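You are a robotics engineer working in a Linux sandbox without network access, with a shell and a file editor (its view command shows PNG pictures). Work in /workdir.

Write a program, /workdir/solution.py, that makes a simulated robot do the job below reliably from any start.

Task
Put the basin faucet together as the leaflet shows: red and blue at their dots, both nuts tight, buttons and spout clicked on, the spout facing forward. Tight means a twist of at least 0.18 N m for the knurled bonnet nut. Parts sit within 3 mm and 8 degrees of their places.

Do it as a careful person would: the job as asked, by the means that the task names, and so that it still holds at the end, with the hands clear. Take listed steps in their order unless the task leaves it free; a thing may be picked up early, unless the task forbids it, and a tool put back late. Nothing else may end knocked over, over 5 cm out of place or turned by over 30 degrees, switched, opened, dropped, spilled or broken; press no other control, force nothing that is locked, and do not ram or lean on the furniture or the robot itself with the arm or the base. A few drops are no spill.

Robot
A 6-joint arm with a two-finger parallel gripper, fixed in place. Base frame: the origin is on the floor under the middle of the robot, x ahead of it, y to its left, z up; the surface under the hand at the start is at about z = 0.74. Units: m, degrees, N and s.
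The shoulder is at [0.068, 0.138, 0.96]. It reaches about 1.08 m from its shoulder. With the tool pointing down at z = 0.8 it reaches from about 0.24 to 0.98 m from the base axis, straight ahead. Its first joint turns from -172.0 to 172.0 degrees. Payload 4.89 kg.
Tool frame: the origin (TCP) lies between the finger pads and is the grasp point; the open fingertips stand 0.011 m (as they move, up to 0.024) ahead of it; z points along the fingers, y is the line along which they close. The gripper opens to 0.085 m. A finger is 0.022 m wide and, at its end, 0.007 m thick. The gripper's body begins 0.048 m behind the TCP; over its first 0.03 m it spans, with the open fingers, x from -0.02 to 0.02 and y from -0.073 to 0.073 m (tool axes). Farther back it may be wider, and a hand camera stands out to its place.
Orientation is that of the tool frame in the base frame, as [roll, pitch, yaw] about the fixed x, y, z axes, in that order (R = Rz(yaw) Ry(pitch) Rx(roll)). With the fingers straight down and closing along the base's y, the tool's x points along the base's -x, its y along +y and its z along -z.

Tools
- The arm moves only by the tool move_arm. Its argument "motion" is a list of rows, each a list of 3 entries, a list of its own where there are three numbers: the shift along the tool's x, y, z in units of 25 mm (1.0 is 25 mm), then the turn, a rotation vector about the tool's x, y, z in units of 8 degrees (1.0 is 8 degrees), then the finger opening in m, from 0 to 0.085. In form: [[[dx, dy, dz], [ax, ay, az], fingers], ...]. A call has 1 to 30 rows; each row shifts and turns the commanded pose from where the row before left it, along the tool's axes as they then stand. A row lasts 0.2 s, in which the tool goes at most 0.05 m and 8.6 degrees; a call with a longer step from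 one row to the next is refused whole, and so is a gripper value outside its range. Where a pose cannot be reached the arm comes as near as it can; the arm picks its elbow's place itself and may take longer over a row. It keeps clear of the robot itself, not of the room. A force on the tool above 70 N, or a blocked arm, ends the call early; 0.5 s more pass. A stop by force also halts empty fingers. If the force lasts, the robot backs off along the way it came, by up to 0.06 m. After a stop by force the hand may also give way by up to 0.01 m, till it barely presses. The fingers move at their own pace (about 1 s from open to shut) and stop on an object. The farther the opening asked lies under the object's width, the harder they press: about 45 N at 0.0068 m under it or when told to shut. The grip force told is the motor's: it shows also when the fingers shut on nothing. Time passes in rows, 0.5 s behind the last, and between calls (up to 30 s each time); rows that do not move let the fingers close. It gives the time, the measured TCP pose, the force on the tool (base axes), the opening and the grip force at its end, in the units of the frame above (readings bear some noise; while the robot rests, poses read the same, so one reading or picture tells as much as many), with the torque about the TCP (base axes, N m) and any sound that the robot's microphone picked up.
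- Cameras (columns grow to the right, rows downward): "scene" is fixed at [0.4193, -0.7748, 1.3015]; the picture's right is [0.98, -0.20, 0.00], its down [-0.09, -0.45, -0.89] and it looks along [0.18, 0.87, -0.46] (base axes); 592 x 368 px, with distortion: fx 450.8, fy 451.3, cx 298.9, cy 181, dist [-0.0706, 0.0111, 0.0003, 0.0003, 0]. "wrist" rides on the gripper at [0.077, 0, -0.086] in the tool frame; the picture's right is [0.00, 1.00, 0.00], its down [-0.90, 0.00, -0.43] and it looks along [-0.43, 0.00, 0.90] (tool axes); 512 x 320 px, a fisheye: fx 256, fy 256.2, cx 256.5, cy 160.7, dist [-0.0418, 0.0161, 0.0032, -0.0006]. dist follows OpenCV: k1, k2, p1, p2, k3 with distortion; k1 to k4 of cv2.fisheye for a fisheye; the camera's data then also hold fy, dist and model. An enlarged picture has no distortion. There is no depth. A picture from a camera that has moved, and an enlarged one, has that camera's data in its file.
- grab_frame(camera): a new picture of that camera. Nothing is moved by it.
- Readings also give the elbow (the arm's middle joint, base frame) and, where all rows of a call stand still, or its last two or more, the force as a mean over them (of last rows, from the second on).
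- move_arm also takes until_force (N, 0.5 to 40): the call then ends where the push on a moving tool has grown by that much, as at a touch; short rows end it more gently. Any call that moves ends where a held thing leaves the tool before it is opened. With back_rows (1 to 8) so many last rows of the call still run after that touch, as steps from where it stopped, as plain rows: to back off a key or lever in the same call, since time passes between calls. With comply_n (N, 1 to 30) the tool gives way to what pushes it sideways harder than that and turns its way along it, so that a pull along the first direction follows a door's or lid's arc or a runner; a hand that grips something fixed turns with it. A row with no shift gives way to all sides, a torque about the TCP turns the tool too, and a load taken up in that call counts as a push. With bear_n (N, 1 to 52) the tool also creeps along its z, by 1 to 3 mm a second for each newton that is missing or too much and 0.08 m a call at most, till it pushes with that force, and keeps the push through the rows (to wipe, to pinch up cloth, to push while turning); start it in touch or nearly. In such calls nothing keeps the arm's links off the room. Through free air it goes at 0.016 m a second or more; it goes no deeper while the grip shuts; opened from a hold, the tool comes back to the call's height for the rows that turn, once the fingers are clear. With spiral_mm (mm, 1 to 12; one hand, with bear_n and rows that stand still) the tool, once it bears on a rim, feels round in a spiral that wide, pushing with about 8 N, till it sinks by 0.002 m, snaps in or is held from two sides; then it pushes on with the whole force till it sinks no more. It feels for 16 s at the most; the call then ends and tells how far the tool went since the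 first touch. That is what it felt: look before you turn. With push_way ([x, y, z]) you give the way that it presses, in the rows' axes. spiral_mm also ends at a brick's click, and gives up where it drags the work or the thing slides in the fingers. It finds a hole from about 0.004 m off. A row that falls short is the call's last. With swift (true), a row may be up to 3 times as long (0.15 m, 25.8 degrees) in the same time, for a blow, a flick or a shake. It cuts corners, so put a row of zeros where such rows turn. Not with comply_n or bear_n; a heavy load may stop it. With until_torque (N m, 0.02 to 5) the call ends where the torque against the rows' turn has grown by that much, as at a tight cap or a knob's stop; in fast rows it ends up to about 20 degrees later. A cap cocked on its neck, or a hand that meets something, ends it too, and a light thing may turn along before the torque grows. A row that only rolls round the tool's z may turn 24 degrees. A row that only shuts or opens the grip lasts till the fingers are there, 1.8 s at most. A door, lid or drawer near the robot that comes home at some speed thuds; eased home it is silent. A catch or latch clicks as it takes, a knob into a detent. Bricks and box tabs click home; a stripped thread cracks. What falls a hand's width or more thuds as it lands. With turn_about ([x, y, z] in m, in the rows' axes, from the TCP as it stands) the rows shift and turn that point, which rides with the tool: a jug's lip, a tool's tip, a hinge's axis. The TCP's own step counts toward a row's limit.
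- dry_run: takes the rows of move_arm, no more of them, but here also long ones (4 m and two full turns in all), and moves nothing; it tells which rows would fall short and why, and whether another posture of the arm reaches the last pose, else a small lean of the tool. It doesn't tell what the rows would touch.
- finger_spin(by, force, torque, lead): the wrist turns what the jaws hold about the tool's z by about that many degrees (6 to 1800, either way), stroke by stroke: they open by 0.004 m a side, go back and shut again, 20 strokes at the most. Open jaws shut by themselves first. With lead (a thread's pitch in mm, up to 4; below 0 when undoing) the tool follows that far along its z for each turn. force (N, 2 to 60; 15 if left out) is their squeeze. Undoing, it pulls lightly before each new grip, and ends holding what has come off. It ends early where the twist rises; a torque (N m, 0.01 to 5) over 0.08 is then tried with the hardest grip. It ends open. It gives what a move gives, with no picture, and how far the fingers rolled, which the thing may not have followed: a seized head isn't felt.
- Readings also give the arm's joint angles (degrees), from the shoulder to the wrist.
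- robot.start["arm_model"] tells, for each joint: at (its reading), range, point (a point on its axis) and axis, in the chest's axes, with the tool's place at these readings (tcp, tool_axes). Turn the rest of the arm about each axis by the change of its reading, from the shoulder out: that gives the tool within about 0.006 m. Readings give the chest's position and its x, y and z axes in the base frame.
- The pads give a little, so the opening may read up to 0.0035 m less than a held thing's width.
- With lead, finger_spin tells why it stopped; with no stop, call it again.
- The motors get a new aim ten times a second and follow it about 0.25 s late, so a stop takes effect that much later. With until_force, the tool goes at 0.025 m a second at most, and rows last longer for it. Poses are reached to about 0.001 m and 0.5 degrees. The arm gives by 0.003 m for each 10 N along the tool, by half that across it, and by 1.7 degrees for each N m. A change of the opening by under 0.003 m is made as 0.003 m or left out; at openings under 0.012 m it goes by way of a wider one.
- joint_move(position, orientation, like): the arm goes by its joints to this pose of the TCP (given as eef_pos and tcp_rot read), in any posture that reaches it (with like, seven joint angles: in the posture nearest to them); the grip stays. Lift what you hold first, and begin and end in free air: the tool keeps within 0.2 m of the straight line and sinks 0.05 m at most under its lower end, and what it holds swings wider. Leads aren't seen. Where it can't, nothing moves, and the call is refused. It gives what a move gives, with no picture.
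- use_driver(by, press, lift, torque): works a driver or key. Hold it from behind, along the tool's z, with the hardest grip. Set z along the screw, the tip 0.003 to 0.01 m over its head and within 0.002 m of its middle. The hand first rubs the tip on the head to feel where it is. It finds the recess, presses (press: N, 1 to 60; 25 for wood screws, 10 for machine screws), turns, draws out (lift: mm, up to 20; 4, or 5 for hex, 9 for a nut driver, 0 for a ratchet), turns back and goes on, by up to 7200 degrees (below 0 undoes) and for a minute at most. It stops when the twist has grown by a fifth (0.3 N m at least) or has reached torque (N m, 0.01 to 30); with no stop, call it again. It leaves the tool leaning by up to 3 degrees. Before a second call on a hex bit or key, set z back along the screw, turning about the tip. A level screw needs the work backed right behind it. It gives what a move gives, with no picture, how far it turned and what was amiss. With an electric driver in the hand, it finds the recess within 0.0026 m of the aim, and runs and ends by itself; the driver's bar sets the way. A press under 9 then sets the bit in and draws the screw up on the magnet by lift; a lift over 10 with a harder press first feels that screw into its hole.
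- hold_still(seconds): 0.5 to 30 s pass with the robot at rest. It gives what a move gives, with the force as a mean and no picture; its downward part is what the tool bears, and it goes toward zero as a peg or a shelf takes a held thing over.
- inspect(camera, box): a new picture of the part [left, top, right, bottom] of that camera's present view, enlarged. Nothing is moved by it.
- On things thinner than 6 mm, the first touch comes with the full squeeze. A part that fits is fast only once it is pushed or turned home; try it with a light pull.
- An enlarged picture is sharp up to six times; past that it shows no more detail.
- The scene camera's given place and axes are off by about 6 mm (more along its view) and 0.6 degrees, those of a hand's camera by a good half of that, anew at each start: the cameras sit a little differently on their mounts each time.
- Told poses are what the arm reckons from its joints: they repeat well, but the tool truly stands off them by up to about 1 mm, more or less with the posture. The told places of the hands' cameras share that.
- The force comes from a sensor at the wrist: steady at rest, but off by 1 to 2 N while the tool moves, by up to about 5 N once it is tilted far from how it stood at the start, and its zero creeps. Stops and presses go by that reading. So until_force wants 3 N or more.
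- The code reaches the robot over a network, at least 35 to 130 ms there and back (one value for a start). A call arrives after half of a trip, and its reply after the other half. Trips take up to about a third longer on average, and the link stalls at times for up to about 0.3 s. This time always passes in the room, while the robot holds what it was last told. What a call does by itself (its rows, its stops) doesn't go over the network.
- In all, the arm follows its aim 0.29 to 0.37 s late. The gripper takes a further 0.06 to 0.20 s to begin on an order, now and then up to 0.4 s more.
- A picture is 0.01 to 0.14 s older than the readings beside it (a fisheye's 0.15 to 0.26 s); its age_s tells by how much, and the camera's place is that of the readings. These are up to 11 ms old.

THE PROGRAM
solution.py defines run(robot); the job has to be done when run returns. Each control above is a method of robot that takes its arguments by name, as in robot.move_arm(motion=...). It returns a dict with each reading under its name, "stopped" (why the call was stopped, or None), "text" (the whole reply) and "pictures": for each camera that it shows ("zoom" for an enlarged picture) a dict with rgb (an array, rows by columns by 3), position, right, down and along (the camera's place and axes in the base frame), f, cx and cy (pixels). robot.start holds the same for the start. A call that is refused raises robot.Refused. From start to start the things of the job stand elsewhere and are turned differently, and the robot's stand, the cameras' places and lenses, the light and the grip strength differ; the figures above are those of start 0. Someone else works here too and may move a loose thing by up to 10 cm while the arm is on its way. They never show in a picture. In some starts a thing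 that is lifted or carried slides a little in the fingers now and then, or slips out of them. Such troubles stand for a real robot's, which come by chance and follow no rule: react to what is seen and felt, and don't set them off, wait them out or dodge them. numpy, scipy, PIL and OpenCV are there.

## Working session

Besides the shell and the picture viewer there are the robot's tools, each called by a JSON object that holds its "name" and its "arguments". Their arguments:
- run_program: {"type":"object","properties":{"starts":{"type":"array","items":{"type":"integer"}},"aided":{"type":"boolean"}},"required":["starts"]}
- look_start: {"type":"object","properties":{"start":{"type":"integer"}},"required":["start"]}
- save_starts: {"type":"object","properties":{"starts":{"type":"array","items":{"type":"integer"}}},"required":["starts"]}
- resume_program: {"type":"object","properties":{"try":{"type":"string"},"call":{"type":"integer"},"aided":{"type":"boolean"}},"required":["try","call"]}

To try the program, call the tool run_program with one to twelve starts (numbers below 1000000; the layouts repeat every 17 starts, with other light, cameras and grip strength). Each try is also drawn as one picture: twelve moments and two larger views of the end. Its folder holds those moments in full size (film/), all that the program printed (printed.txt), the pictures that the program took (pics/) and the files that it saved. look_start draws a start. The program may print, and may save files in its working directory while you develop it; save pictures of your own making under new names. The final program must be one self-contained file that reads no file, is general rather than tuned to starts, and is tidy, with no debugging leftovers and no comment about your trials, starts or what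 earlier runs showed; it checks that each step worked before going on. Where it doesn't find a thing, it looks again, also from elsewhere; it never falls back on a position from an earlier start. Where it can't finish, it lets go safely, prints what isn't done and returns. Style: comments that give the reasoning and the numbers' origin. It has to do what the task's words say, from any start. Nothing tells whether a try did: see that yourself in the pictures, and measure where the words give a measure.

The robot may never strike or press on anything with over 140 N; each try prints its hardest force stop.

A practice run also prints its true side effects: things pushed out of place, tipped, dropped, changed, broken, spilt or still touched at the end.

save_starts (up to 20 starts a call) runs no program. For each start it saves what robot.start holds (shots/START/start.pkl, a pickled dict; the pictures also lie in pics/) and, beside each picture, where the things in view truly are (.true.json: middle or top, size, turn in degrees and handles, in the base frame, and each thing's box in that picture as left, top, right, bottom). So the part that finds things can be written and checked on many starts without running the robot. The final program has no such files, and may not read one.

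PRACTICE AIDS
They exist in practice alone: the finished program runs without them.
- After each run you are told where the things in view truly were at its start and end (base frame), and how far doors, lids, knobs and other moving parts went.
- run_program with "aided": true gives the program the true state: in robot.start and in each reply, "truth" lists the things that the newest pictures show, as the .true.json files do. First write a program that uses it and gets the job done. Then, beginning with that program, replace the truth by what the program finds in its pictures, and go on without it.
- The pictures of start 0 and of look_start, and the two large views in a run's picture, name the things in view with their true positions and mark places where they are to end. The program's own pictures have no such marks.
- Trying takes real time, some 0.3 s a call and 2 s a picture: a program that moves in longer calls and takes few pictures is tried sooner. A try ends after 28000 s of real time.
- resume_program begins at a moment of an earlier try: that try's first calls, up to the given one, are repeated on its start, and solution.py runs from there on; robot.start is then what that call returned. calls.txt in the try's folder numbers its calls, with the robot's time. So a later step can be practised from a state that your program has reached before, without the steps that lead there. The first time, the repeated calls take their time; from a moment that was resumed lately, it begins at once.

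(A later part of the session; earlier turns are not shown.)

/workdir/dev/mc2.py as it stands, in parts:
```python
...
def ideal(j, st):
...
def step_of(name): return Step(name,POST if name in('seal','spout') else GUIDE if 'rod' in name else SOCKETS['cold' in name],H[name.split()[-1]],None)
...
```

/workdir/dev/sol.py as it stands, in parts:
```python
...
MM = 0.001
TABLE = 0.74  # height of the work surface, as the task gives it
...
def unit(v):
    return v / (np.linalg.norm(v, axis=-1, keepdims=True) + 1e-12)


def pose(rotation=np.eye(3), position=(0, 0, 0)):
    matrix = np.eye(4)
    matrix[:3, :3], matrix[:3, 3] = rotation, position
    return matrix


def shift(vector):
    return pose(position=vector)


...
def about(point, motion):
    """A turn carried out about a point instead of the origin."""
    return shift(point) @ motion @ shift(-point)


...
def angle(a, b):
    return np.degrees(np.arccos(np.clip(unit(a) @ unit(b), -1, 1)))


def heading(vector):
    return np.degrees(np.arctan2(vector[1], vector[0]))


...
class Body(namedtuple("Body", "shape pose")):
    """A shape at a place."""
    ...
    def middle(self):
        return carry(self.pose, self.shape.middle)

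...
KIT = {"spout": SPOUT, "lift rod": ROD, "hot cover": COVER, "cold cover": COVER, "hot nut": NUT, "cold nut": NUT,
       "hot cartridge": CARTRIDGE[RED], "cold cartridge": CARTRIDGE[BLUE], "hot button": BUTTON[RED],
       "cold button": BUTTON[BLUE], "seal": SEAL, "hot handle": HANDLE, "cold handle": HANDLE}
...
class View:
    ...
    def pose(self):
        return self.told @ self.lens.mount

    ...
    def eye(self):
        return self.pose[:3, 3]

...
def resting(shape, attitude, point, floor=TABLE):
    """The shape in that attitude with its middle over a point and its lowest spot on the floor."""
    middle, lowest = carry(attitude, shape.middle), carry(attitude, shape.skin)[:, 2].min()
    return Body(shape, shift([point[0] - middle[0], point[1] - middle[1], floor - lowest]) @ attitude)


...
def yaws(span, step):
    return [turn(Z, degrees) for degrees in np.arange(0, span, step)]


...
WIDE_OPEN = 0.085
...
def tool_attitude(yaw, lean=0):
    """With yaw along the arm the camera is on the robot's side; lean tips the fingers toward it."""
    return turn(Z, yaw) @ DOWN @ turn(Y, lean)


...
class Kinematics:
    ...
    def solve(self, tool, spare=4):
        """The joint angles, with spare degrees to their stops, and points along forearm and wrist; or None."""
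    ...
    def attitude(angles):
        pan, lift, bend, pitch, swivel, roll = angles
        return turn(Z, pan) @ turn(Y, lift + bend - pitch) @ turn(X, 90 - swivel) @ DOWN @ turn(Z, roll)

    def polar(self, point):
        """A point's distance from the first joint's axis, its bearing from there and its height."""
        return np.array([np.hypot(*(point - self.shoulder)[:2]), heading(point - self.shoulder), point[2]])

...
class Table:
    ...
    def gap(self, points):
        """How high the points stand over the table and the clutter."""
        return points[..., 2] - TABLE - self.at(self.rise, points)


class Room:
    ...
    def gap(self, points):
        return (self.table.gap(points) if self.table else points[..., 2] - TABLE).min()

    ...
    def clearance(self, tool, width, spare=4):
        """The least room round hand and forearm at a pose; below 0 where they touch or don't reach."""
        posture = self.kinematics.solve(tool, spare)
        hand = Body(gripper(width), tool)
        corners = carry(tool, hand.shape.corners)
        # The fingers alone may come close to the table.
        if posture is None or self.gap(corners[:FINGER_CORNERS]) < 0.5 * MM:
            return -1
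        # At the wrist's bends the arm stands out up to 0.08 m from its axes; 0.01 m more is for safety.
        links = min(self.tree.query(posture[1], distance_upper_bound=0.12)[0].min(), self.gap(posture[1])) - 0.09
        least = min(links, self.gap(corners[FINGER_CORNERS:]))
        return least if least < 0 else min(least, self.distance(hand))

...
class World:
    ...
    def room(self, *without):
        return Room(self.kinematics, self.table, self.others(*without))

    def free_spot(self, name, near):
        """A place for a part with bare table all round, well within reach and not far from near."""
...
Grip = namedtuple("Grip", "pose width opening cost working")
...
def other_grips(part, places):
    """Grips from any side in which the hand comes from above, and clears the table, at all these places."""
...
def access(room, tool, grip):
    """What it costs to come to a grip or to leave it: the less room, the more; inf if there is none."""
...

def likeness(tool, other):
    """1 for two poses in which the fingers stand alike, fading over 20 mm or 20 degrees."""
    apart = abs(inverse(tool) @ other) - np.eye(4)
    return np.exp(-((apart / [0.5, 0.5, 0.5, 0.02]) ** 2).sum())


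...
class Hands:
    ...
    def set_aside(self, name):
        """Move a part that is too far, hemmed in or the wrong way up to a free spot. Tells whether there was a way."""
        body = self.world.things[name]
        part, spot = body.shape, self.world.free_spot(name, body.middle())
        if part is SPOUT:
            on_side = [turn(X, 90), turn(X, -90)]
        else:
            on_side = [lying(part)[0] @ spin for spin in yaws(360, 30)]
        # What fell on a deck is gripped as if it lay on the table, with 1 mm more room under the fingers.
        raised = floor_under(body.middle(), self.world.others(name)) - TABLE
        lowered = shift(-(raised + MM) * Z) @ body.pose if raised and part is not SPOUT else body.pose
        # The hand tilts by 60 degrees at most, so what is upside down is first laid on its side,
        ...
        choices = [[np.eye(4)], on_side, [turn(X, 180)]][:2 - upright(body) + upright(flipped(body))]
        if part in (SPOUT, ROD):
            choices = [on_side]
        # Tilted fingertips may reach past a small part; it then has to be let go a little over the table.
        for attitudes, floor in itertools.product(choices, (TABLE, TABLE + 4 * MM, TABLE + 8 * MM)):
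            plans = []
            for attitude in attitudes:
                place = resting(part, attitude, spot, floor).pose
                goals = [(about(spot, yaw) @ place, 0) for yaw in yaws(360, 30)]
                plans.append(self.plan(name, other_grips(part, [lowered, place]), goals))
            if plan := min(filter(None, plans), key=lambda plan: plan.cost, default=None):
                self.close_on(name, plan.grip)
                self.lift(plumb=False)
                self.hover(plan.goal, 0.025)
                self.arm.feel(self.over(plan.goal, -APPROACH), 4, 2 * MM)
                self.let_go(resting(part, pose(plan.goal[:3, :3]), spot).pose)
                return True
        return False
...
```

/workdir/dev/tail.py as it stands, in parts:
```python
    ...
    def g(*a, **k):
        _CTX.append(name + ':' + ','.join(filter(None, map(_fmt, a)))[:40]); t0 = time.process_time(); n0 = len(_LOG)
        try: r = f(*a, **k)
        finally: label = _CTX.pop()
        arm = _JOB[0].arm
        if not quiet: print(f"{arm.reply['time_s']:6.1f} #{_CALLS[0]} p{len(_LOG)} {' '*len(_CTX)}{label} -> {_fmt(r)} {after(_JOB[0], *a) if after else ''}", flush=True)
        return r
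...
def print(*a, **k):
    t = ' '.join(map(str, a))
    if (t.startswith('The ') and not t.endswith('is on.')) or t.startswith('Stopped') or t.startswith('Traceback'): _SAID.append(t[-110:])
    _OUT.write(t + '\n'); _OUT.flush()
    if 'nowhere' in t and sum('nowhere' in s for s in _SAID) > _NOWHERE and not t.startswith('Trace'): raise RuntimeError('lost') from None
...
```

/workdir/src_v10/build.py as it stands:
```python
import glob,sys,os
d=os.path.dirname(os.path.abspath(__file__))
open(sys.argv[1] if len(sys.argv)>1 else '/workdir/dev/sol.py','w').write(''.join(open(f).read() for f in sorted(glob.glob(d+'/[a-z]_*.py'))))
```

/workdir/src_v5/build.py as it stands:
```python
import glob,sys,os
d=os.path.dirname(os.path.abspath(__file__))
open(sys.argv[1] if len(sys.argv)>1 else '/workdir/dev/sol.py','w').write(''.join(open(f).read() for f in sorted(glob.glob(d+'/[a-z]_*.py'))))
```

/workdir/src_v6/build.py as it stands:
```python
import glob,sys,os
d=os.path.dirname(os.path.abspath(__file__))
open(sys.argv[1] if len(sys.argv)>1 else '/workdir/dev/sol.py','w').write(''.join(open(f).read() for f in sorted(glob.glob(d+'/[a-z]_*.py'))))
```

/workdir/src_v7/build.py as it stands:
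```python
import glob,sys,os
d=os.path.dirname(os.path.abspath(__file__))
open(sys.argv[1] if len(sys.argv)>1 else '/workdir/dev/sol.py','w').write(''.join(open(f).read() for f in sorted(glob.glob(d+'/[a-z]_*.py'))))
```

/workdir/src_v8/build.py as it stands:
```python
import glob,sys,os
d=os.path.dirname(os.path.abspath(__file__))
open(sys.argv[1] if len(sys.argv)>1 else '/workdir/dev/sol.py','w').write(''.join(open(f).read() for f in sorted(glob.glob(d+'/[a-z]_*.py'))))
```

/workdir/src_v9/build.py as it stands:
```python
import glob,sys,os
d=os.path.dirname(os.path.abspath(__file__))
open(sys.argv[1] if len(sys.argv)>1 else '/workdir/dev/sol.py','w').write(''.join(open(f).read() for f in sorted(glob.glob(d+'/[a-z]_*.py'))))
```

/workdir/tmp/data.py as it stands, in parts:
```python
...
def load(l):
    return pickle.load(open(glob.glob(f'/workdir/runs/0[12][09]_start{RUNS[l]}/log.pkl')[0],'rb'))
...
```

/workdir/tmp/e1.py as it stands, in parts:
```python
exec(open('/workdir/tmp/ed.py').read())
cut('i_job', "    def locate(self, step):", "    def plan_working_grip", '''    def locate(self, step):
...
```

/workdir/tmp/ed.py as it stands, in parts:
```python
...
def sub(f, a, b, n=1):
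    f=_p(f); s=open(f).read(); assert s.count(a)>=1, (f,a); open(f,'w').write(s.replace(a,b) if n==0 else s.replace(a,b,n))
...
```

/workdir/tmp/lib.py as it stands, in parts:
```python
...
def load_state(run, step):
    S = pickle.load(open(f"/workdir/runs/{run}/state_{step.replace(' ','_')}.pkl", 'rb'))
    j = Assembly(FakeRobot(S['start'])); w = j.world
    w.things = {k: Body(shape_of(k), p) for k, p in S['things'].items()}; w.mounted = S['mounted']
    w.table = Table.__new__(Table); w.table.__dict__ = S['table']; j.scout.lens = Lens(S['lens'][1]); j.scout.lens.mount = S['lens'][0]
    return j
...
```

{"name": "resume_program", "arguments": {"try": "069_start342", "call": 453}}

```text
start 342: the program crashed; ended at 1268 s after 106 calls; force stops 0; side effects: none; picture: runs/075_start342/film.png
truly, at the start (base frame, m): red valve cartridge middle [0.746, 0.441, 0.77], turned 50.0 degrees; chrome valve cover middle [0.095, 0.629, 0.76], turned -65.0 degrees; cross handle middle [0.193, 0.44, 0.748], turned -142.0 degrees; blue valve cartridge middle [0.347, 0.767, 0.77], turned 100.0 degrees; chrome valve cover middle [0.604, 0.535, 0.76], turned -89.0 degrees; cross handle middle [0.705, 0.237, 0.748], turned -93.0 degrees; black spout seal middle [0.609, 0.274, 0.744], turned 139.0 degrees; drain lift rod middle [0.262, 0.671, 0.793], turned -25.0 degrees; knurled bonnet nut middle [0.071, 0.443, 0.748], turned 78.0 degrees; red index button middle [0.248, 0.546, 0.746], turned 127.0 degrees; knurled bonnet nut middle [0.678, 0.489, 0.748], turned -30.0 degrees; blue index button middle [0.534, 0.526, 0.746], turned -132.0 degrees; faucet spout middle [0.366, 0.614, 0.76], turned -26.0 degrees; spout rest middle [0.338, 0.635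, 0.768], turned -25.0 degrees
truly, at the end (base frame, m): chrome valve cover middle [0.352, 0.477, 0.79], turned -78.0 degrees; cross handle middle [0.352, 0.477, 0.821], turned 167.0 degrees; chrome valve cover middle [0.547, 0.43, 0.79], turned -103.0 degrees; cross handle middle [0.546, 0.431, 0.821], turned -103.0 degrees; black spout seal middle [0.609, 0.274, 0.744], turned 139.0 degrees; drain lift rod middle [0.262, 0.671, 0.793], turned -26.0 degrees; red index button middle [0.3, 0.577, 0.746], turned -116.0 degrees; blue index button middle [0.534, 0.526, 0.746], turned -132.0 degrees; faucet spout middle [0.16, 0.543, 0.753], turned -180.0 degrees; baking soda box middle [-0.386, 1.083, 0.8], turned -23.0 degrees; baking soda box middle [-0.017, 0.994, 0.8], turned -7.0 degrees
0.72 -70 fore 167 tip 73 axis 72.5 70.7 69.4 68.8 [-0.03  0.43 -0.16  0.41] [4.1 2.1 2.9] ['the forearm leant on something, up to 22 N']
0.8 -70 fore 157 tip 72 axis 73.1 71.4 70.2 68.5 [-0.06  0.51 -0.19  0.48] [3.7 2.5 3.4] ['the forearm leant on something, up to 5 N']
0.9 -70 fore 143 tip 72 axis 69.9 67.9 67.2 67.0 [-0.1   0.61 -0.23  0.57] [3.8 2.4 3.2] ['the forearm leant on something, up to 19 N']
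1.0 -70 fore 127 tip 69 axis 67.9 67.0 65.2 65.2 [-0.15  0.7  -0.28  0.66] [3.9 3.  3.2] ['the forearm leant on something, up to 10 N']
Traceback (most recent call last):
  File "solution.py", line 2286, in run
    a, P = k.solve(arm.tool, 0); log.append(round(height_of(P[11]), 1))
    ^^^^
TypeError: cannot unpack non-iterable NoneType object
```

```bash
cd /workdir && cat > tmp/e.py <<'EOF'
exec(open('/workdir/tmp/ed.py').read())
sub('f_world', """        # At the wrist's bends the arm stands out up to 0.08 m from its axes; 0.01 m more is for safety.
        links = min(self.tree.query(posture[1], distance_upper_bound=0.12)[0].min(), self.gap(posture[1])) - 0.09
""", """        # Forearm and wrist stand out up to 0.07 m from their axes; 5 mm more is for safety.
        links = min(self.tree.query(posture[1], distance_upper_bound=0.11)[0].min(), self.gap(posture[1])) - 0.075
""")
sub('h_hands', """                goals = [(about(spot, yaw) @ place, 0) for yaw in yaws(360, 30)]
""", """                goals = [about(spot, yaw) @ place for yaw in yaws(360, 30)]
                # The next grip will come from the part's top end, and the hand tilts most freely across the arm.
                goals = [(goal, 2 * (goal[:3, 2] @ unit(spot - self.arm.kinematics.shoulder)) ** 2) for goal in goals]
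""")
EOF
python3 tmp/e.py; python3 src/build.py; export NB=1; (python3 dev/mc2.py 0 spout > tmp/o1; python3 dev/mc2.py 1 330 >> tmp/o1) & python3 dev/mc2.py 2 480 > tmp/o2; wait; cat tmp/o1 tmp/o2
```

```text
0 .; 1 .; 2 a.; 3 .; 4 a.; 5 a.; 6 .; 7 .; 8 a.; 9 a.; 10 .; 11 .; 12 a.; 13 .; 14 a.; 15 a.; 16 a.; [(('down', 'aa.'), 8), (('side', '.'), 1), (('side', 'a.'), 18), (('side', 'aa.'), 4), (('side', 'd.'), 2), (('side', 'daa.'), 1), (('side', 'dda.'), 1), (('up', '.'), 30), (('up', 'a.'), 3)]
aaaaaaaaFAIL 7 cold button side [ 0.7  21.09  0.75] room 0.028 38
[(('down', 'aa.'), 16), (('down', 'aaa.'), 1), (('side', '.'), 3), (('side', 'a.'), 9), (('side', 'aa.'), 4), (('side', 'aaaaaaaaFAIL'), 1), (('side', 'd.'), 1), (('side', 'daa.'), 2), (('side', 'ddndaa.'), 1), (('up', '.'), 33), (('up', 'a.'), 4), (('up', 'd.'), 1)]
```

```bash
cd /workdir && cat > tmp/t.py <<'EOF'
import sys; sys.argv=['x','0','0']
exec(open('/workdir/dev/mc2.py').read())
run,name,P=pickle.load(open(f'tmp/mc_2_38.pkl','rb')); j=load_state(run,name); w=j.world
w.things[name]=Body(KIT[name],P)
sa=j.hands.set_aside
def sa2(n):
    b=w.things[n]; part=b.shape; spot=w.free_spot(name,b.middle()); room=w.room(name); k=j.arm.kinematics
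    print('at',k.polar(b.middle()),'axis',round(heading(b.pose[:3,2])-k.polar(b.middle())[1]),'x',b.pose[2,:3],'spot',k.polar(spot))
    place=resting(part,np.eye(4),spot,TABLE+8*MM).pose
    G=other_grips(part,[b.pose,place])
    print(len(G),[(round(angle((b.pose@g.pose)[:3,2],-Z)),round(float(access(room,b.pose@g.pose,g)),3),round(float(min(access(room,about(spot,y)@place@g.pose,g) for y in yaws(360,30))),3)) for g in G[:10]])
    return sa(n)
j.hands.set_aside=sa2
print(ideal(j,step_of(name)))
EOF
python3 tmp/t.py | head -9
```

```text
[]
at [ 0.7  21.09  0.75] axis 60 x [-1.  0.  0.] spot [ 0.65 14.62  0.74]
8 [(60, inf, 0.0), (60, inf, 0.0), (52, inf, 0.008), (52, inf, 0.0), (60, inf, 0.0), (60, inf, 0.0), (52, inf, 0.008), (52, inf, 0.0)]
at [ 0.65 14.62  0.75] axis 75 x [-1.  0.  0.] spot [ 0.65 14.62  0.74]
8 [(60, inf, 0.0), (60, inf, 0.0), (52, inf, 0.008), (52, inf, 0.0), (60, inf, 0.0), (60, inf, 0.0), (52, inf, 0.008), (52, inf, 0.0)]
at [ 0.65 14.62  0.75] axis 75 x [-1.  0.  0.] spot [ 0.65 14.62  0.74]
8 [(60, inf, 0.0), (60, inf, 0.0), (52, inf, 0.008), (52, inf, 0.0), (60, inf, 0.0), (60, inf, 0.0), (52, inf, 0.008), (52, inf, 0.0)]
at [ 0.65 14.62  0.75] axis 75 x [-1.  0.  0.] spot [ 0.65 14.62  0.74]
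8 [(60, inf, 0.0), (60, inf, 0.0), (52, inf, 0.008), (52, inf, 0.0), (60, inf, 0.0), (60, inf, 0.0), (52, inf, 0.008), (52, inf, 0.0)]
```

```bash
cd /workdir && cat > tmp/e.py <<'EOF'
exec(open('/workdir/tmp/ed.py').read())
sub('h_hands', """                goals = [about(spot, yaw) @ place for yaw in yaws(360, 30)]
                # The next grip will come from the part's top end, and the hand tilts most freely across the arm.
                goals = [(goal, 2 * (goal[:3, 2] @ unit(spot - self.arm.kinematics.shoulder)) ** 2) for goal in goals]
""", """                goals = [(about(spot, yaw) @ place, awkwardness(room, spot, yaw @ place)) for yaw in yaws(360, 30)]
""")
sub('h_hands', """        body = self.world.things[name]
        part, spot = body.shape""", """        body, room = self.world.things[name], self.world.room(name)
        part, spot = body.shape""")
sub('h_hands', """def likeness(tool, other):""", """def awkwardness(room, spot, attitude):
    \"\"\"A cost for laying a part down so that the next grip, at a slant from its top end, would have no room.\"\"\"
    top = attitude[:2, 2]
    tool = shift(spot + 0.02 * Z) @ tool_attitude(heading(top), 55 * np.linalg.norm(top))
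    return 2 * (room.clearance(tool, WIDE_OPEN / 2) < room.AMPLE / 2)


def likeness(tool, other):""")
EOF
python3 tmp/e.py; python3 src/build.py; export NB=1; python3 tmp/t.py | tail -3; (python3 dev/mc2.py 0 spout > tmp/o1; python3 dev/mc2.py 3 330 >> tmp/o1) & python3 dev/mc2.py 4 470 > tmp/o2; wait; cat tmp/o1 tmp/o2
```

```text
at [ 0.65 14.62  0.75] axis 45 x [-1.  0.  0.] spot [ 0.65 14.62  0.74]
8 [(60, inf, 0.0), (60, inf, 0.0), (52, 0.087, 0.008), (52, inf, 0.0), (60, inf, 0.0), (60, inf, 0.0), (52, 0.087, 0.008), (52, inf, 0.0)]
aa.
0 .; 1 .; 2 a.; 3 .; 4 a.; 5 a.; 6 .; 7 .; 8 a.; 9 a.; 10 .; 11 .; 12 a.; 13 .; 14 a.; 15 a.; 16 a.; [(('down', 'aa.'), 9), (('side', '.'), 4), (('side', 'a.'), 6), (('side', 'aa.'), 4), (('side', 'd.'), 2), (('side', 'daa.'), 1), (('up', '.'), 28), (('up', 'a.'), 4)]
aaaaaaaaFAIL 9 cold button down [ 0.85 60.    0.75] room 0.03 38
aaaaaaaaFAIL 7 cold button side [ 0.7  19.71  0.75] room 0.03 57
[(('down', 'aa.'), 11), (('down', 'aaaaaaaaFAIL'), 1), (('side', '.'), 8), (('side', 'a.'), 7), (('side', 'aa.'), 4), (('side', 'aaaaaaaaFAIL'), 1), (('side', 'd.'), 1), (('side', 'da.'), 2), (('up', '.'), 20), (('up', 'a.'), 1), (('up', 'n.'), 1)]
```

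```bash
cd /workdir && export NB=1; sed -i "s/tmp\/mc_2_38.pkl/tmp\/mc_{os.environ[\"C\"]}.pkl/" tmp/t.py; python3 - <<'EOF'
s=open('/workdir/tmp/t.py').read()
s=s.replace("    return sa(n)", """    print('   ',[(None if (q:=k.solve(b.pose@g.pose,-20)) is None else q[0].round().tolist(), round(float(room.clearance(b.pose@g.pose,g.opening)),3)) for g in G[2:4]])
    print('   ',[(round(heading((y@b.pose)[:3,2])-k.polar(spot)[1]),int(awkwardness(room,spot,y@b.pose))) for y in yaws(360,30)])
    return sa(n)""")
open('/workdir/tmp/t.py','w').write(s)
EOF
for c in 4_38 4_57; do C=$c python3 tmp/t.py | tail -5; done
```

```text
at [ 0.74 50.87  0.75] axis -51 x [-1.  0.  0.] spot [ 0.74 50.87  0.74]
8 [(60, inf, 0.0), (60, inf, 0.0), (52, inf, 0.008), (52, inf, 0.0), (60, inf, 0.0), (60, inf, 0.0), (52, inf, 0.008), (52, inf, 0.0)]
    [([32.0, 80.0, 17.0, 49.0, 65.0, 21.0], 0.022), ([32.0, 80.0, 17.0, 49.0, 65.0, -159.0], -0.014)]
    [(-51, 2), (-21, 2), (9, 2), (39, 2), (69, 2), (99, 2), (129, 2), (-201, 2), (-171, 2), (-141, 2), (-111, 2), (-81, 2)]
aaaaaaaaFAIL
at [ 0.67 13.86  0.75] axis 76 x [-1.  0.  0.] spot [ 0.67 13.86  0.74]
8 [(60, inf, 0.0), (60, inf, 0.0), (52, inf, 0.008), (52, inf, 0.0), (60, inf, 0.0), (60, inf, 0.0), (52, inf, 0.008), (52, inf, 0.0)]
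    [([19.0, 54.0, 76.0, 108.0, 139.0, -60.0], -0.001), ([19.0, 54.0, 76.0, 108.0, 139.0, 120.0], -0.014)]
    [(76, 2), (106, 2), (136, 2), (166, 2), (-164, 2), (-134, 2), (-104, 2), (-74, 2), (-44, 2), (-14, 2), (16, 2), (46, 2)]
aaaaaaaaFAIL
```

```bash
cd /workdir && cat > tmp/e.py <<'EOF'
exec(open('/workdir/tmp/ed.py').read())
sub('h_hands', """    tool = shift(spot + 0.02 * Z) @ tool_attitude(heading(top), 55 * np.linalg.norm(top))
    return 2 * (room.clearance(tool, WIDE_OPEN / 2) < room.AMPLE / 2)
""", """    tool = shift(spot + 0.025 * Z) @ tool_attitude(heading(top), 55 * np.linalg.norm(top))
    return 3 * min(access(room, tool, Grip(tool, WIDE_OPEN / 2, WIDE_OPEN / 2, 0, False)), 1)
""")
sub('h_hands', "would have no room.", "has little room.")
EOF
python3 tmp/e.py; python3 src/build.py; export NB=1; for c in 4_38 4_57 2_38; do C=$c python3 tmp/t.py | tail -2; done; (python3 dev/mc2.py 0 spout > tmp/o1; python3 dev/mc2.py 5 300 >> tmp/o1) & python3 dev/mc2.py 6 430 > tmp/o2; wait; cat tmp/o1 tmp/o2
```

```text
    [(-111, 0), (-81, 0), (-51, 3), (-21, 3), (9, 3), (39, 3), (69, 0), (99, 3), (129, 0), (-201, 3), (-171, 0), (-141, 0)]
aa.
    [(46, 0), (76, 3), (106, 0), (136, 0), (166, 3), (-164, 0), (-134, 0), (-104, 0), (-74, 0), (-44, 0), (-14, 3), (16, 3)]
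aa.
    [(105, 0), (135, 0), (165, 3), (-165, 0), (-135, 0), (-105, 0), (-75, 0), (-45, 0), (-15, 3), (15, 3), (45, 0), (75, 3)]
aa.
0 .; 1 .; 2 a.; 3 .; 4 a.; 5 a.; 6 .; 7 .; 8 a.; 9 a.; 10 .; 11 .; 12 a.; 13 .; 14 a.; 15 a.; 16 a.; [(('down', 'aa.'), 6), (('down', 'naaa.'), 1), (('side', '.'), 4), (('side', 'a.'), 10), (('side', 'aa.'), 4), (('side', 'da.'), 2), (('up', '.'), 16), (('up', 'a.'), 1), (('up', 'na.'), 1)]
[(('down', 'aa.'), 10), (('down', 'aaa.'), 2), (('side', '.'), 5), (('side', 'a.'), 5), (('side', 'aa.'), 4), (('side', 'd.'), 6), (('side', 'daa.'), 1), (('side', 'ddd.'), 1), (('up', '.'), 30), (('up', 'a.'), 6)]
```

```bash
cd /workdir && awk 'length>120' src/[a-z]_*.py; cp -r src src_v11 && python3 src/build.py /workdir/solution.py && cp solution.py final_076.py && python3 -m py_compile solution.py && wc -l solution.py
```

```text
2161 solution.py
```

{"name": "run_program", "arguments": {"starts": [342,349,350,351,352,353,354,355,356,357,358,359]}}

```text
start 342: the program ran to its end; ended at 1981 s after 794 calls; force stops 0; side effects: none; picture: runs/076_start342/film.png
truly, at the start (base frame, m): red valve cartridge middle [0.746, 0.441, 0.77], turned 50.0 degrees; chrome valve cover middle [0.095, 0.629, 0.76], turned -65.0 degrees; cross handle middle [0.193, 0.44, 0.748], turned -142.0 degrees; blue valve cartridge middle [0.347, 0.767, 0.77], turned 100.0 degrees; chrome valve cover middle [0.604, 0.535, 0.76], turned -89.0 degrees; cross handle middle [0.705, 0.237, 0.748], turned -93.0 degrees; black spout seal middle [0.609, 0.274, 0.744], turned 139.0 degrees; drain lift rod middle [0.262, 0.671, 0.793], turned -25.0 degrees; knurled bonnet nut middle [0.071, 0.443, 0.748], turned 78.0 degrees; red index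 button middle [0.248, 0.546, 0.746], turned 127.0 degrees; knurled bonnet nut middle [0.678, 0.489, 0.748], turned -30.0 degrees; blue index button middle [0.534, 0.526, 0.746], turned -132.0 degrees; faucet spout middle [0.366, 0.614, 0.76], turned -26.0 degrees; spout rest middle [0.338, 0.635, 0.768], turned -25.0 degrees
truly, at the end (base frame, m): chrome valve cover middle [0.352, 0.477, 0.79], turned -108.0 degrees; blue valve cartridge middle [0.546, 0.431, 0.805], turned -59.0 degrees; chrome valve cover middle [0.547, 0.43, 0.79], turned 146.0 degrees; cross handle middle [0.693, 0.229, 0.748], turned 116.0 degrees; black spout seal middle [0.609, 0.274, 0.744], turned 139.0 degrees; drain lift rod middle [0.262, 0.671, 0.793], turned -25.0 degrees; knurled bonnet nut middle [0.547, 0.431, 0.793], turned -36.0 degrees; blue index button middle [0.534, 0.526, 0.746], turned -132.0 degrees; faucet spout middle [0.366, 0.614, 0.76], turned -26.0 degrees; leaflet middle [0.76, 0.69, 0.873], turned -19.0 degrees
The hot cartridge is on.
The cold cartridge is on.
The hot nut is on.
The cold nut: it does not get tight.
The cold nut is on.
The hot cover is on.
The cold cover: it slipped out of the fingers.
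The cold cover: it slipped out of the fingers.
The cold cover is on.
The hot handle is on.
The cold handle: it does not go on.
The cold handle: it does not go on.
The cold handle: it does not go on.
The cold handle: it does not go on.
The cold handle: it does not go on.
The cold handle: it does not go on.
The cold handle: it does not go on.
The cold handle: it slipped out of the fingers.
Stopped: the cold handle could not be put on. Not done: spout, lift rod, hot button, cold button, seal, cold handle

start 349: the program ran to its end; ended at 1909 s after 776 calls; force stops 0; side effects: none; picture: runs/076_start349/film.png
truly, at the start (base frame, m): red valve cartridge middle [0.284, 0.563, 0.77], turned -164.0 degrees; chrome valve cover middle [-0.06, 0.652, 0.76], turned -138.0 degrees; cross handle middle [-0.037, 0.897, 0.748], turned 157.0 degrees; blue valve cartridge middle [0.08, 0.625, 0.77], turned 141.0 degrees; chrome valve cover middle [0.638, 0.775, 0.76], turned 37.0 degrees; cross handle middle [0.528, 0.574, 0.748], turned 142.0 degrees; black spout seal middle [0.059, 0.735, 0.744], turned -149.0 degrees; drain lift rod middle [0.05, 0.803, 0.793], turned 7.0 degrees; knurled bonnet nut middle [-0.045, 0.543, 0.748], turned 24.0 degrees; red index button middle [0.119, 0.723, 0.746], turned 32.0 degrees; knurled bonnet nut middle [0.594, 0.672, 0.748], turned -96.0 degrees; blue index button middle [0.536, 0.794, 0.746], turned 100.0 degrees; faucet spout middle [0.232, 0.804, 0.759], turned -20.0 degrees; spout rest middle [0.134, 0.813, 0.768], turned 7.0 degrees
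truly, at the end (base frame, m): chrome valve cover middle [0.167, 0.666, 0.79], turned -161.0 degrees; cross handle middle [0.166, 0.666, 0.821], turned 97.0 degrees; chrome valve cover middle [0.365, 0.69, 0.79], turned 10.0 degrees; cross handle middle [0.365, 0.691, 0.821], turned -174.0 degrees; black spout seal middle [0.267, 0.672, 0.779], turned 148.0 degrees; drain lift rod middle [0.263, 0.705, 0.813], turned 64.0 degrees; red index button middle [0.166, 0.666, 0.835], turned 39.0 degrees; blue index button middle [0.365, 0.691, 0.835], turned 107.0 degrees; faucet spout middle [0.273, 0.624, 0.835], turned 7.0 degrees; spout rest middle [0.134, 0.813, 0.768], turned 7.0 degrees
The hot cartridge is on.
The cold cartridge is on.
The hot nut is on.
The cold nut is on.
The hot cover is on.
The cold cover: it slipped out of the fingers.
The cold cover is on.
The hot handle is on.
The cold handle is on.
The hot button is on.
The cold button is on.
The seal: it is no longer where it was seen.
The seal is on.
The spout is on.
The lift rod is on.

start 350: the program ran to its end; ended at 1492 s after 597 calls; force stops 0; side effects: none; picture: runs/076_start350/film.png
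truly, at the start (base frame, m): red valve cartridge middle [0.272, 0.477, 0.77], turned 15.0 degrees; chrome valve cover middle [-0.237, 0.678, 0.76], turned -47.0 degrees; cross handle middle [0.022, 0.417, 0.748], turned 27.0 degrees; blue valve cartridge middle [0.311, 0.58, 0.77], turned 58.0 degrees; chrome valve cover middle [0.613, 0.834, 0.76], turned 9.0 degrees; cross handle middle [0.311, 0.725, 0.748], turned -83.0 degrees; black spout seal middle [0.406, 0.495, 0.744], turned -82.0 degrees; drain lift rod middle [0.006, 0.773, 0.793], turned 15.0 degrees; knurled bonnet nut middle [-0.141, 0.582, 0.748], turned -18.0 degrees; red index button middle [0.014, 0.589, 0.746], turned -3.0 degrees; knurled bonnet nut middle [0.598, 0.6, 0.748], turned 82.0 degrees; blue index button middle [0.45, 0.552, 0.746], turned -12.0 degrees; faucet spout middle [0.099, 0.717, 0.753], turned 98.0 degrees
truly, at the end (base frame, m): chrome valve cover middle [0.127, 0.603, 0.79], turned -66.0 degrees; cross handle middle [0.127, 0.603, 0.821], turned 13.0 degrees; chrome valve cover middle [0.324, 0.642, 0.79], turned -10.0 degrees; cross handle middle [0.323, 0.642, 0.821], turned -79.0 degrees; black spout seal middle [0.227, 0.617, 0.779], turned -63.0 degrees; drain lift rod middle [0.219, 0.649, 0.813], turned -79.0 degrees; red index button middle [0.127, 0.603, 0.835], turned -21.0 degrees; blue index button middle [0.323, 0.642, 0.835], turned 0.0 degrees; faucet spout middle [0.236, 0.569, 0.835], turned 11.0 degrees; spout rest middle [0.088, 0.794, 0.768], turned 15.0 degrees; leaflet middle [0.256, 0.995, 0.873], turned 13.0 degrees
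The hot cartridge is on.
The cold cartridge is on.
The hot nut is on.
The cold nut is on.
The hot cover is on.
The cold cover is on.
The hot handle is on.
The cold handle is on.
The hot button is on.
The cold button is on.
The seal is on.
The spout is on.
The lift rod is on.

start 351: the program ran to its end; ended at 1602 s after 630 calls; force stops 0; side effects: none; picture: runs/076_start351/film.png
truly, at the start (base frame, m): red valve cartridge middle [0.609, 0.511, 0.77], turned 6.0 degrees; chrome valve cover middle [-0.078, 0.658, 0.76], turned 100.0 degrees; cross handle middle [-0.147, 0.559, 0.748], turned 92.0 degrees; blue valve cartridge middle [0.04, 0.677, 0.77], turned 106.0 degrees; chrome valve cover middle [0.756, 0.693, 0.76], turned 6.0 degrees; cross handle middle [0.607, 0.712, 0.748], turned 70.0 degrees; black spout seal middle [0.459, 0.855, 0.744], turned 80.0 degrees; drain lift rod middle [0.084, 0.846, 0.793], turned -3.0 degrees; knurled bonnet nut middle [0.121, 0.611, 0.748], turned 59.0 degrees; red index button middle [0.088, 0.767, 0.746], turned 1.0 degrees; knurled bonnet nut middle [0.546, 0.578, 0.748], turned 132.0 degrees; blue index button middle [0.491, 0.772, 0.746], turned -138.0 degrees; faucet spout middle [0.062, 0.936, 0.753], turned -109.0 degrees
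truly, at the end (base frame, m): chrome valve cover middle [0.241, 0.686, 0.79], turned 73.0 degrees; cross handle middle [0.241, 0.685, 0.821], turned 92.0 degrees; chrome valve cover middle [0.441, 0.694, 0.79], turned 9.0 degrees; cross handle middle [0.441, 0.694, 0.821], turned 92.0 degrees; black spout seal middle [0.341, 0.684, 0.779], turned 76.0 degrees; drain lift rod middle [0.34, 0.716, 0.813], turned -28.0 degrees; red index button middle [0.241, 0.686, 0.835], turned -27.0 degrees; blue index button middle [0.441, 0.694, 0.835], turned -136.0 degrees; faucet spout middle [0.343, 0.635, 0.835], turned 2.0 degrees; spout rest middle [0.169, 0.842, 0.768], turned -2.0 degrees
The hot cartridge is on.
The cold cartridge is on.
The hot nut is on.
The cold nut is on.
The hot cover is on.
The cold cover is on.
The hot handle is on.
The cold handle is on.
The hot button is on.
The cold button is on.
The seal is on.
The spout is on.
The lift rod is on.

start 352: the program ran to its end; ended at 1773 s after 714 calls; force stops 0; side effects: none; picture: runs/076_start352/film.png
truly, at the start (base frame, m): red valve cartridge middle [0.531, 0.654, 0.77], turned -174.0 degrees; chrome valve cover middle [0.048, 0.485, 0.76], turned -62.0 degrees; cross handle middle [0.073, 0.617, 0.748], turned 165.0 degrees; blue valve cartridge middle [0.194, 0.549, 0.77], turned -105.0 degrees; chrome valve cover middle [0.63, 0.69, 0.76], turned -134.0 degrees; cross handle middle [0.723, 0.678, 0.748], turned -143.0 degrees; black spout seal middle [0.645, 0.388, 0.744], turned -7.0 degrees; drain lift rod middle [0.216, 0.714, 0.793], turned 7.0 degrees; knurled bonnet nut middle [0.188, 0.435, 0.748], turned -150.0 degrees; red index button middle [0.198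, 0.491, 0.746], turned 149.0 degrees; knurled bonnet nut middle [0.808, 0.546, 0.748], turned 164.0 degrees; blue index button middle [0.643, 0.535, 0.746], turned -4.0 degrees; faucet spout middle [0.262, 0.666, 0.796], turned 30.0 degrees; spout rest middle [0.301, 0.723, 0.768], turned 6.0 degrees
truly, at the end (base frame, m): chrome valve cover middle [0.33, 0.546, 0.79], turned -100.0 degrees; cross handle middle [0.33, 0.546, 0.821], turned 173.0 degrees; chrome valve cover middle [0.528, 0.519, 0.79], turned -142.0 degrees; cross handle middle [0.528, 0.519, 0.821], turned 172.0 degrees; black spout seal middle [0.429, 0.526, 0.779], turned 8.0 degrees; drain lift rod middle [0.433, 0.558, 0.813], turned -37.0 degrees; red index button middle [0.33, 0.546, 0.835], turned 141.0 degrees; blue index button middle [0.528, 0.519, 0.835], turned -12.0 degrees; faucet spout middle [0.422, 0.478, 0.835], turned -8.0 degrees; spout rest middle [0.301, 0.723, 0.768], turned 6.0 degrees; leaflet middle [0.545, 0.898, 0.873], turned -7.0 degrees
The hot cartridge is on.
The cold cartridge is on.
The hot nut is on.
The cold nut is on.
The hot cover is on.
The cold cover is on.
The hot handle is on.
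The cold handle: it is no longer where it was seen.
The cold handle is on.
The hot button is on.
The cold button is on.
The seal is on.
The spout is on.
The lift rod is on.

start 353: the program ran to its end; ended at 1572 s after 611 calls; force stops 0; side effects: none; picture: runs/076_start353/film.png
truly, at the start (base frame, m): red valve cartridge middle [0.557, 0.372, 0.77], turned 71.0 degrees; chrome valve cover middle [-0.058, 0.61, 0.76], turned 91.0 degrees; cross handle middle [0.064, 0.765, 0.748], turned -97.0 degrees; blue valve cartridge middle [0.358, 0.405, 0.77], turned 134.0 degrees; chrome valve cover middle [0.835, 0.58, 0.76], turned 167.0 degrees; cross handle middle [0.702, 0.246, 0.748], turned 64.0 degrees; black spout seal middle [0.789, 0.475, 0.744], turned -74.0 degrees; drain lift rod middle [0.243, 0.66, 0.793], turned -4.0 degrees; knurled bonnet nut middle [0.224, 0.361, 0.748], turned -160.0 degrees; knurled bonnet nut middle [0.72, 0.384, 0.748], turned 125.0 degrees; blue index button middle [0.587, 0.643, 0.746], turned 132.0 degrees; faucet spout middle [0.341, 0.678, 0.776], turned 158.0 degrees
truly, at the end (base frame, m): chrome valve cover middle [0.306, 0.523, 0.79], turned 50.0 degrees; cross handle middle [0.305, 0.524, 0.821], turned -102.0 degrees; chrome valve cover middle [0.503, 0.485, 0.79], turned -173.0 degrees; cross handle middle [0.502, 0.485, 0.821], turned 80.0 degrees; black spout seal middle [0.403, 0.499, 0.779], turned -85.0 degrees; drain lift rod middle [0.409, 0.531, 0.813], turned -71.0 degrees; red index button middle [0.306, 0.523, 0.835], turned -1.0 degrees; blue index button middle [0.503, 0.485, 0.835], turned 120.0 degrees; faucet spout middle [0.393, 0.451, 0.835], turned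 -12.0 degrees; spout rest middle [0.327, 0.653, 0.768], turned -4.0 degrees
The hot cartridge is on.
The cold cartridge is on.
The hot nut is on.
The cold nut is on.
The hot cover is on.
The cold cover is on.
The hot handle is on.
The cold handle is on.
The hot button is on.
The cold button is on.
The seal is on.
The spout is on.
The lift rod is on.

start 354: the program ran to its end; ended at 1593 s after 646 calls; force stops 0; side effects: none; picture: runs/076_start354/film.png
truly, at the start (base frame, m): red valve cartridge middle [0.603, 0.422, 0.77], turned -66.0 degrees; chrome valve cover middle [0.567, 0.186, 0.76], turned 59.0 degrees; cross handle middle [0.59, 0.588, 0.748], turned -37.0 degrees; blue valve cartridge middle [0.58, 0.672, 0.77], turned 154.0 degrees; chrome valve cover middle [0.863, -0.025, 0.76], turned 166.0 degrees; cross handle middle [1.054, 0.108, 0.748], turned 79.0 degrees; black spout seal middle [0.823, 0.054, 0.744], turned -26.0 degrees; drain lift rod middle [0.612, 0.514, 0.793], turned -43.0 degrees; knurled bonnet nut middle [0.43, 0.396, 0.748], turned 77.0 degrees; red index button middle [0.394, 0.527, 0.746], turned -29.0 degrees; knurled bonnet nut middle [0.857, 0.286, 0.748], turned -154.0 degrees; blue index button middle [0.817, 0.205, 0.746], turned 114.0 degrees; faucet spout middle [0.721, 0.4, 0.757], turned -96.0 degrees
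truly, at the end (base frame, m): chrome valve cover middle [0.563, 0.381, 0.79], turned 82.0 degrees; cross handle middle [0.563, 0.381, 0.821], turned -37.0 degrees; chrome valve cover middle [0.723, 0.262, 0.79], turned -171.0 degrees; cross handle middle [0.723, 0.261, 0.821], turned 144.0 degrees; black spout seal middle [0.64, 0.317, 0.779], turned -2.0 degrees; drain lift rod middle [0.659, 0.342, 0.813], turned -156.0 degrees; red index button middle [0.563, 0.381, 0.835], turned -36.0 degrees; blue index button middle [0.723, 0.261, 0.835], turned 108.0 degrees; faucet spout middle [0.609, 0.278, 0.835], turned -37.0 degrees; spout rest middle [0.673, 0.456, 0.768], turned -43.0 degrees
The hot cartridge is on.
The cold cartridge is on.
The hot nut is on.
The cold nut is on.
The hot cover is on.
The cold cover is on.
The hot handle is on.
The cold handle is on.
The hot button is on.
The cold button is on.
The seal is on.
The spout is on.
The lift rod is on.

start 355: the program ran to its end; ended at 1544 s after 623 calls; force stops 0; side effects: none; picture: runs/076_start355/film.png
truly, at the start (base frame, m): red valve cartridge middle [0.937, 0.239, 0.77], turned -41.0 degrees; chrome valve cover middle [0.397, 0.398, 0.76], turned 50.0 degrees; cross handle middle [0.408, 0.585, 0.748], turned 15.0 degrees; blue valve cartridge middle [0.307, 0.604, 0.77], turned 16.0 degrees; chrome valve cover middle [0.883, 0.317, 0.76], turned 110.0 degrees; cross handle middle [0.692, 0.089, 0.748], turned -167.0 degrees; black spout seal middle [0.5, 0.563, 0.744], turned -119.0 degrees; drain lift rod middle [0.603, 0.511, 0.793], turned -36.0 degrees; knurled bonnet nut middle [0.377, 0.276, 0.748], turned -81.0 degrees; red index button middle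 [0.488, 0.436, 0.746], turned -101.0 degrees; knurled bonnet nut middle [0.872, 0.075, 0.748], turned 150.0 degrees; blue index button middle [0.87, 0.252, 0.746], turned 47.0 degrees; faucet spout middle [0.696, 0.57, 0.758], turned 16.0 degrees
truly, at the end (base frame, m): chrome valve cover middle [0.586, 0.329, 0.79], turned 41.0 degrees; cross handle middle [0.586, 0.329, 0.821], turned -39.0 degrees; chrome valve cover middle [0.742, 0.204, 0.79], turned 101.0 degrees; cross handle middle [0.741, 0.203, 0.821], turned -128.0 degrees; black spout seal middle [0.66, 0.262, 0.779], turned -158.0 degrees; drain lift rod middle [0.68, 0.287, 0.813], turned -69.0 degrees; red index button middle [0.586, 0.329, 0.835], turned -110.0 degrees; blue index button middle [0.742, 0.203, 0.835], turned 38.0 degrees; faucet spout middle [0.629, 0.224, 0.835], turned -39.0 degrees; spout rest middle [0.671, 0.461, 0.768], turned -36.0 degrees
The hot cartridge is on.
The cold cartridge is on.
The hot nut is on.
The cold nut is on.
The hot cover is on.
The cold cover is on.
The hot handle is on.
The cold handle is on.
The hot button is on.
The cold button is on.
The seal is on.
The spout is on.
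The lift rod is on.

start 356: the program ran to its end; ended at 2038 s after 834 calls; force stops 0; side effects: none; picture: runs/076_start356/film.png
truly, at the start (base frame, m): red valve cartridge middle [0.858, 0.47, 0.77], turned 137.0 degrees; chrome valve cover middle [0.343, 0.4, 0.76], turned -154.0 degrees; cross handle middle [0.186, 0.595, 0.748], turned 6.0 degrees; blue valve cartridge middle [0.559, 0.681, 0.77], turned -113.0 degrees; chrome valve cover middle [0.861, 0.185, 0.76], turned 57.0 degrees; cross handle middle [0.836, 0.405, 0.748], turned -131.0 degrees; black spout seal middle [0.74, 0.487, 0.744], turned 60.0 degrees; drain lift rod middle [0.507, 0.613, 0.793], turned -34.0 degrees; knurled bonnet nut middle [0.303, 0.561, 0.748], turned 10.0 degrees; red index button middle [0.511, 0.528, 0.746], turned -137.0 degrees; knurled bonnet nut middle [0.809, 0.26, 0.748], turned 172.0 degrees; blue index button middle [0.915, 0.406, 0.746], turned -170.0 degrees; faucet spout middle [0.61, 0.515, 0.768], turned -117.0 degrees
truly, at the end (base frame, m): chrome valve cover middle [0.507, 0.433, 0.79], turned -157.0 degrees; cross handle middle [0.507, 0.433, 0.821], turned -34.0 degrees; chrome valve cover middle [0.674, 0.322, 0.79], turned 54.0 degrees; cross handle middle [0.674, 0.322, 0.821], turned -123.0 degrees; black spout seal middle [0.588, 0.373, 0.779], turned 41.0 degrees; drain lift rod middle [0.605, 0.4, 0.813], turned -93.0 degrees; red index button middle [0.507, 0.433, 0.835], turned -141.0 degrees; blue index button middle [0.673, 0.322, 0.835], turned -160.0 degrees; faucet spout middle [0.56, 0.332, 0.835], turned -34.0 degrees; spout rest middle [0.577, 0.566, 0.768], turned -34.0 degrees
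The hot cartridge: it slipped out of the fingers.
The hot cartridge is on.
The cold cartridge is on.
The hot nut is on.
The cold nut is on.
The hot cover is on.
The cold cover is on.
The hot handle is on.
The cold handle: it slipped out of the fingers.
The cold handle is on.
The hot button is on.
The cold button: it slipped out of the fingers.
The cold button is on.
The seal: it did not stay on its seat.
The seal is on.
The spout is on.
The lift rod is on.

start 357: the program ran to its end; ended at 1516 s after 631 calls; force stops 0; side effects: none; picture: runs/076_start357/film.png
truly, at the start (base frame, m): red valve cartridge middle [0.763, 0.181, 0.77], turned -2.0 degrees; chrome valve cover middle [0.661, 0.695, 0.76], turned 68.0 degrees; cross handle middle [0.702, 0.522, 0.748], turned -14.0 degrees; blue valve cartridge middle [0.432, 0.444, 0.77], turned 21.0 degrees; chrome valve cover middle [0.837, -0.281, 0.76], turned 115.0 degrees; cross handle middle [0.774, -0.134, 0.748], turned 95.0 degrees; black spout seal middle [0.854, -0.131, 0.744], turned -157.0 degrees; drain lift rod middle [0.76, 0.459, 0.793], turned -65.0 degrees; knurled bonnet nut middle [0.49, 0.527, 0.748], turned 145.0 degrees; red index button middle [0.563, 0.43, 0.746], turned -32.0 degrees; knurled bonnet nut middle [0.724, -0.003, 0.748], turned 49.0 degrees; blue index button middle [0.812, 0.126, 0.746], turned 78.0 degrees; faucet spout middle [0.833, 0.315, 0.799], turned -169.0 degrees
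truly, at the end (base frame, m): chrome valve cover middle [0.634, 0.308, 0.79], turned 50.0 degrees; cross handle middle [0.635, 0.308, 0.821], turned 12.0 degrees; chrome valve cover middle [0.675, 0.112, 0.79], turned 128.0 degrees; cross handle middle [0.674, 0.112, 0.821], turned 102.0 degrees; black spout seal middle [0.649, 0.209, 0.779], turned -116.0 degrees; drain lift rod middle [0.681, 0.215, 0.813], turned 11.0 degrees; red index button middle [0.635, 0.308, 0.835], turned -51.0 degrees; blue index button middle [0.675, 0.111, 0.835], turned 102.0 degrees; faucet spout middle [0.601, 0.199, 0.835], turned -78.0 degrees; spout rest middle [0.795, 0.383, 0.768], turned -65.0 degrees
The hot cartridge is on.
The cold cartridge is on.
The hot nut is on.
The cold nut is on.
The hot cover is on.
The cold cover is on.
The hot handle is on.
The cold handle is on.
The hot button is on.
The cold button is on.
The seal is on.
The spout is on.
The lift rod is on.

start 358: the program ran to its end; ended at 1928 s after 758 calls; force stops 0; side effects: none; picture: runs/076_start358/film.png
truly, at the start (base frame, m): red valve cartridge middle [0.465, 0.527, 0.77], turned 21.0 degrees; chrome valve cover middle [0.314, 0.857, 0.76], turned 149.0 degrees; cross handle middle [0.371, 0.429, 0.748], turned -3.0 degrees; blue valve cartridge middle [0.241, 0.566, 0.77], turned -153.0 degrees; chrome valve cover middle [0.745, 0.634, 0.76], turned 161.0 degrees; cross handle middle [0.813, 0.458, 0.748], turned 50.0 degrees; black spout seal middle [0.667, 0.484, 0.744], turned -124.0 degrees; drain lift rod middle [0.404, 0.798, 0.793], turned -5.0 degrees; knurled bonnet nut middle [0.187, 0.701, 0.748], turned 145.0 degrees; red index button middle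 [0.403, 0.55, 0.746], turned 152.0 degrees; knurled bonnet nut middle [0.922, 0.597, 0.748], turned -37.0 degrees; blue index button middle [0.798, 0.551, 0.746], turned 16.0 degrees; faucet spout middle [0.443, 0.863, 0.758], turned 70.0 degrees
truly, at the end (base frame, m): chrome valve cover middle [0.459, 0.622, 0.79], turned 137.0 degrees; cross handle middle [0.459, 0.622, 0.821], turned -12.0 degrees; chrome valve cover middle [0.654, 0.58, 0.79], turned 149.0 degrees; cross handle middle [0.655, 0.58, 0.821], turned 78.0 degrees; black spout seal middle [0.555, 0.595, 0.779], turned -106.0 degrees; drain lift rod middle [0.564, 0.627, 0.813], turned -41.0 degrees; red index button middle [0.459, 0.622, 0.835], turned 140.0 degrees; blue index button middle [0.655, 0.58, 0.835], turned 34.0 degrees; faucet spout middle [0.545, 0.547, 0.835], turned -12.0 degrees; spout rest middle [0.488, 0.789, 0.768], turned -4.0 degrees; leaflet middle [0.843, 0.873, 0.873], turned -13.0 degrees
The hot cartridge is on.
The cold cartridge: it slipped out of the fingers.
The cold cartridge is on.
The hot nut is on.
The cold nut is on.
The hot cover is on.
The cold cover is on.
The hot handle is on.
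The cold handle is on.
The hot button is on.
The cold button is on.
The seal is on.
The spout: it slipped out of the fingers.
The spout is on.
The lift rod is on.

start 359: the program ran to its end; ended at 1690 s after 682 calls; force stops 0; side effects: none; picture: runs/076_start359/film.png
truly, at the start (base frame, m): red valve cartridge middle [0.746, 0.441, 0.77], turned 50.0 degrees; chrome valve cover middle [0.095, 0.629, 0.76], turned -65.0 degrees; cross handle middle [0.193, 0.44, 0.748], turned -142.0 degrees; blue valve cartridge middle [0.347, 0.767, 0.77], turned 100.0 degrees; chrome valve cover middle [0.604, 0.535, 0.76], turned -89.0 degrees; cross handle middle [0.705, 0.237, 0.748], turned -93.0 degrees; black spout seal middle [0.609, 0.274, 0.744], turned 139.0 degrees; drain lift rod middle [0.262, 0.671, 0.793], turned -25.0 degrees; knurled bonnet nut middle [0.071, 0.443, 0.748], turned 78.0 degrees; red index button middle [0.248, 0.546, 0.746], turned 127.0 degrees; knurled bonnet nut middle [0.678, 0.489, 0.748], turned -30.0 degrees; blue index button middle [0.534, 0.526, 0.746], turned -132.0 degrees; faucet spout middle [0.366, 0.614, 0.76], turned -26.0 degrees; spout rest middle [0.338, 0.635, 0.768], turned -25.0 degrees
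truly, at the end (base frame, m): chrome valve cover middle [0.352, 0.478, 0.79], turned -108.0 degrees; cross handle middle [0.352, 0.478, 0.821], turned 166.0 degrees; chrome valve cover middle [0.547, 0.431, 0.79], turned -104.0 degrees; cross handle middle [0.546, 0.43, 0.821], turned -103.0 degrees; black spout seal middle [0.449, 0.449, 0.779], turned 152.0 degrees; drain lift rod middle [0.456, 0.482, 0.813], turned -104.0 degrees; red index button middle [0.352, 0.478, 0.835], turned 114.0 degrees; blue index button middle [0.547, 0.43, 0.835], turned -146.0 degrees; faucet spout middle [0.436, 0.401, 0.835], turned -14.0 degrees; spout rest middle [0.338, 0.634, 0.768], turned -26.0 degrees
The hot cartridge is on.
The cold cartridge is on.
The hot nut is on.
The cold nut is on.
The hot cover is on.
The cold cover: the fingers did not close on it.
The cold cover is on.
The hot handle is on.
The cold handle is on.
The hot button is on.
The cold button is on.
The seal is on.
The spout is on.
The lift rod is on.
```

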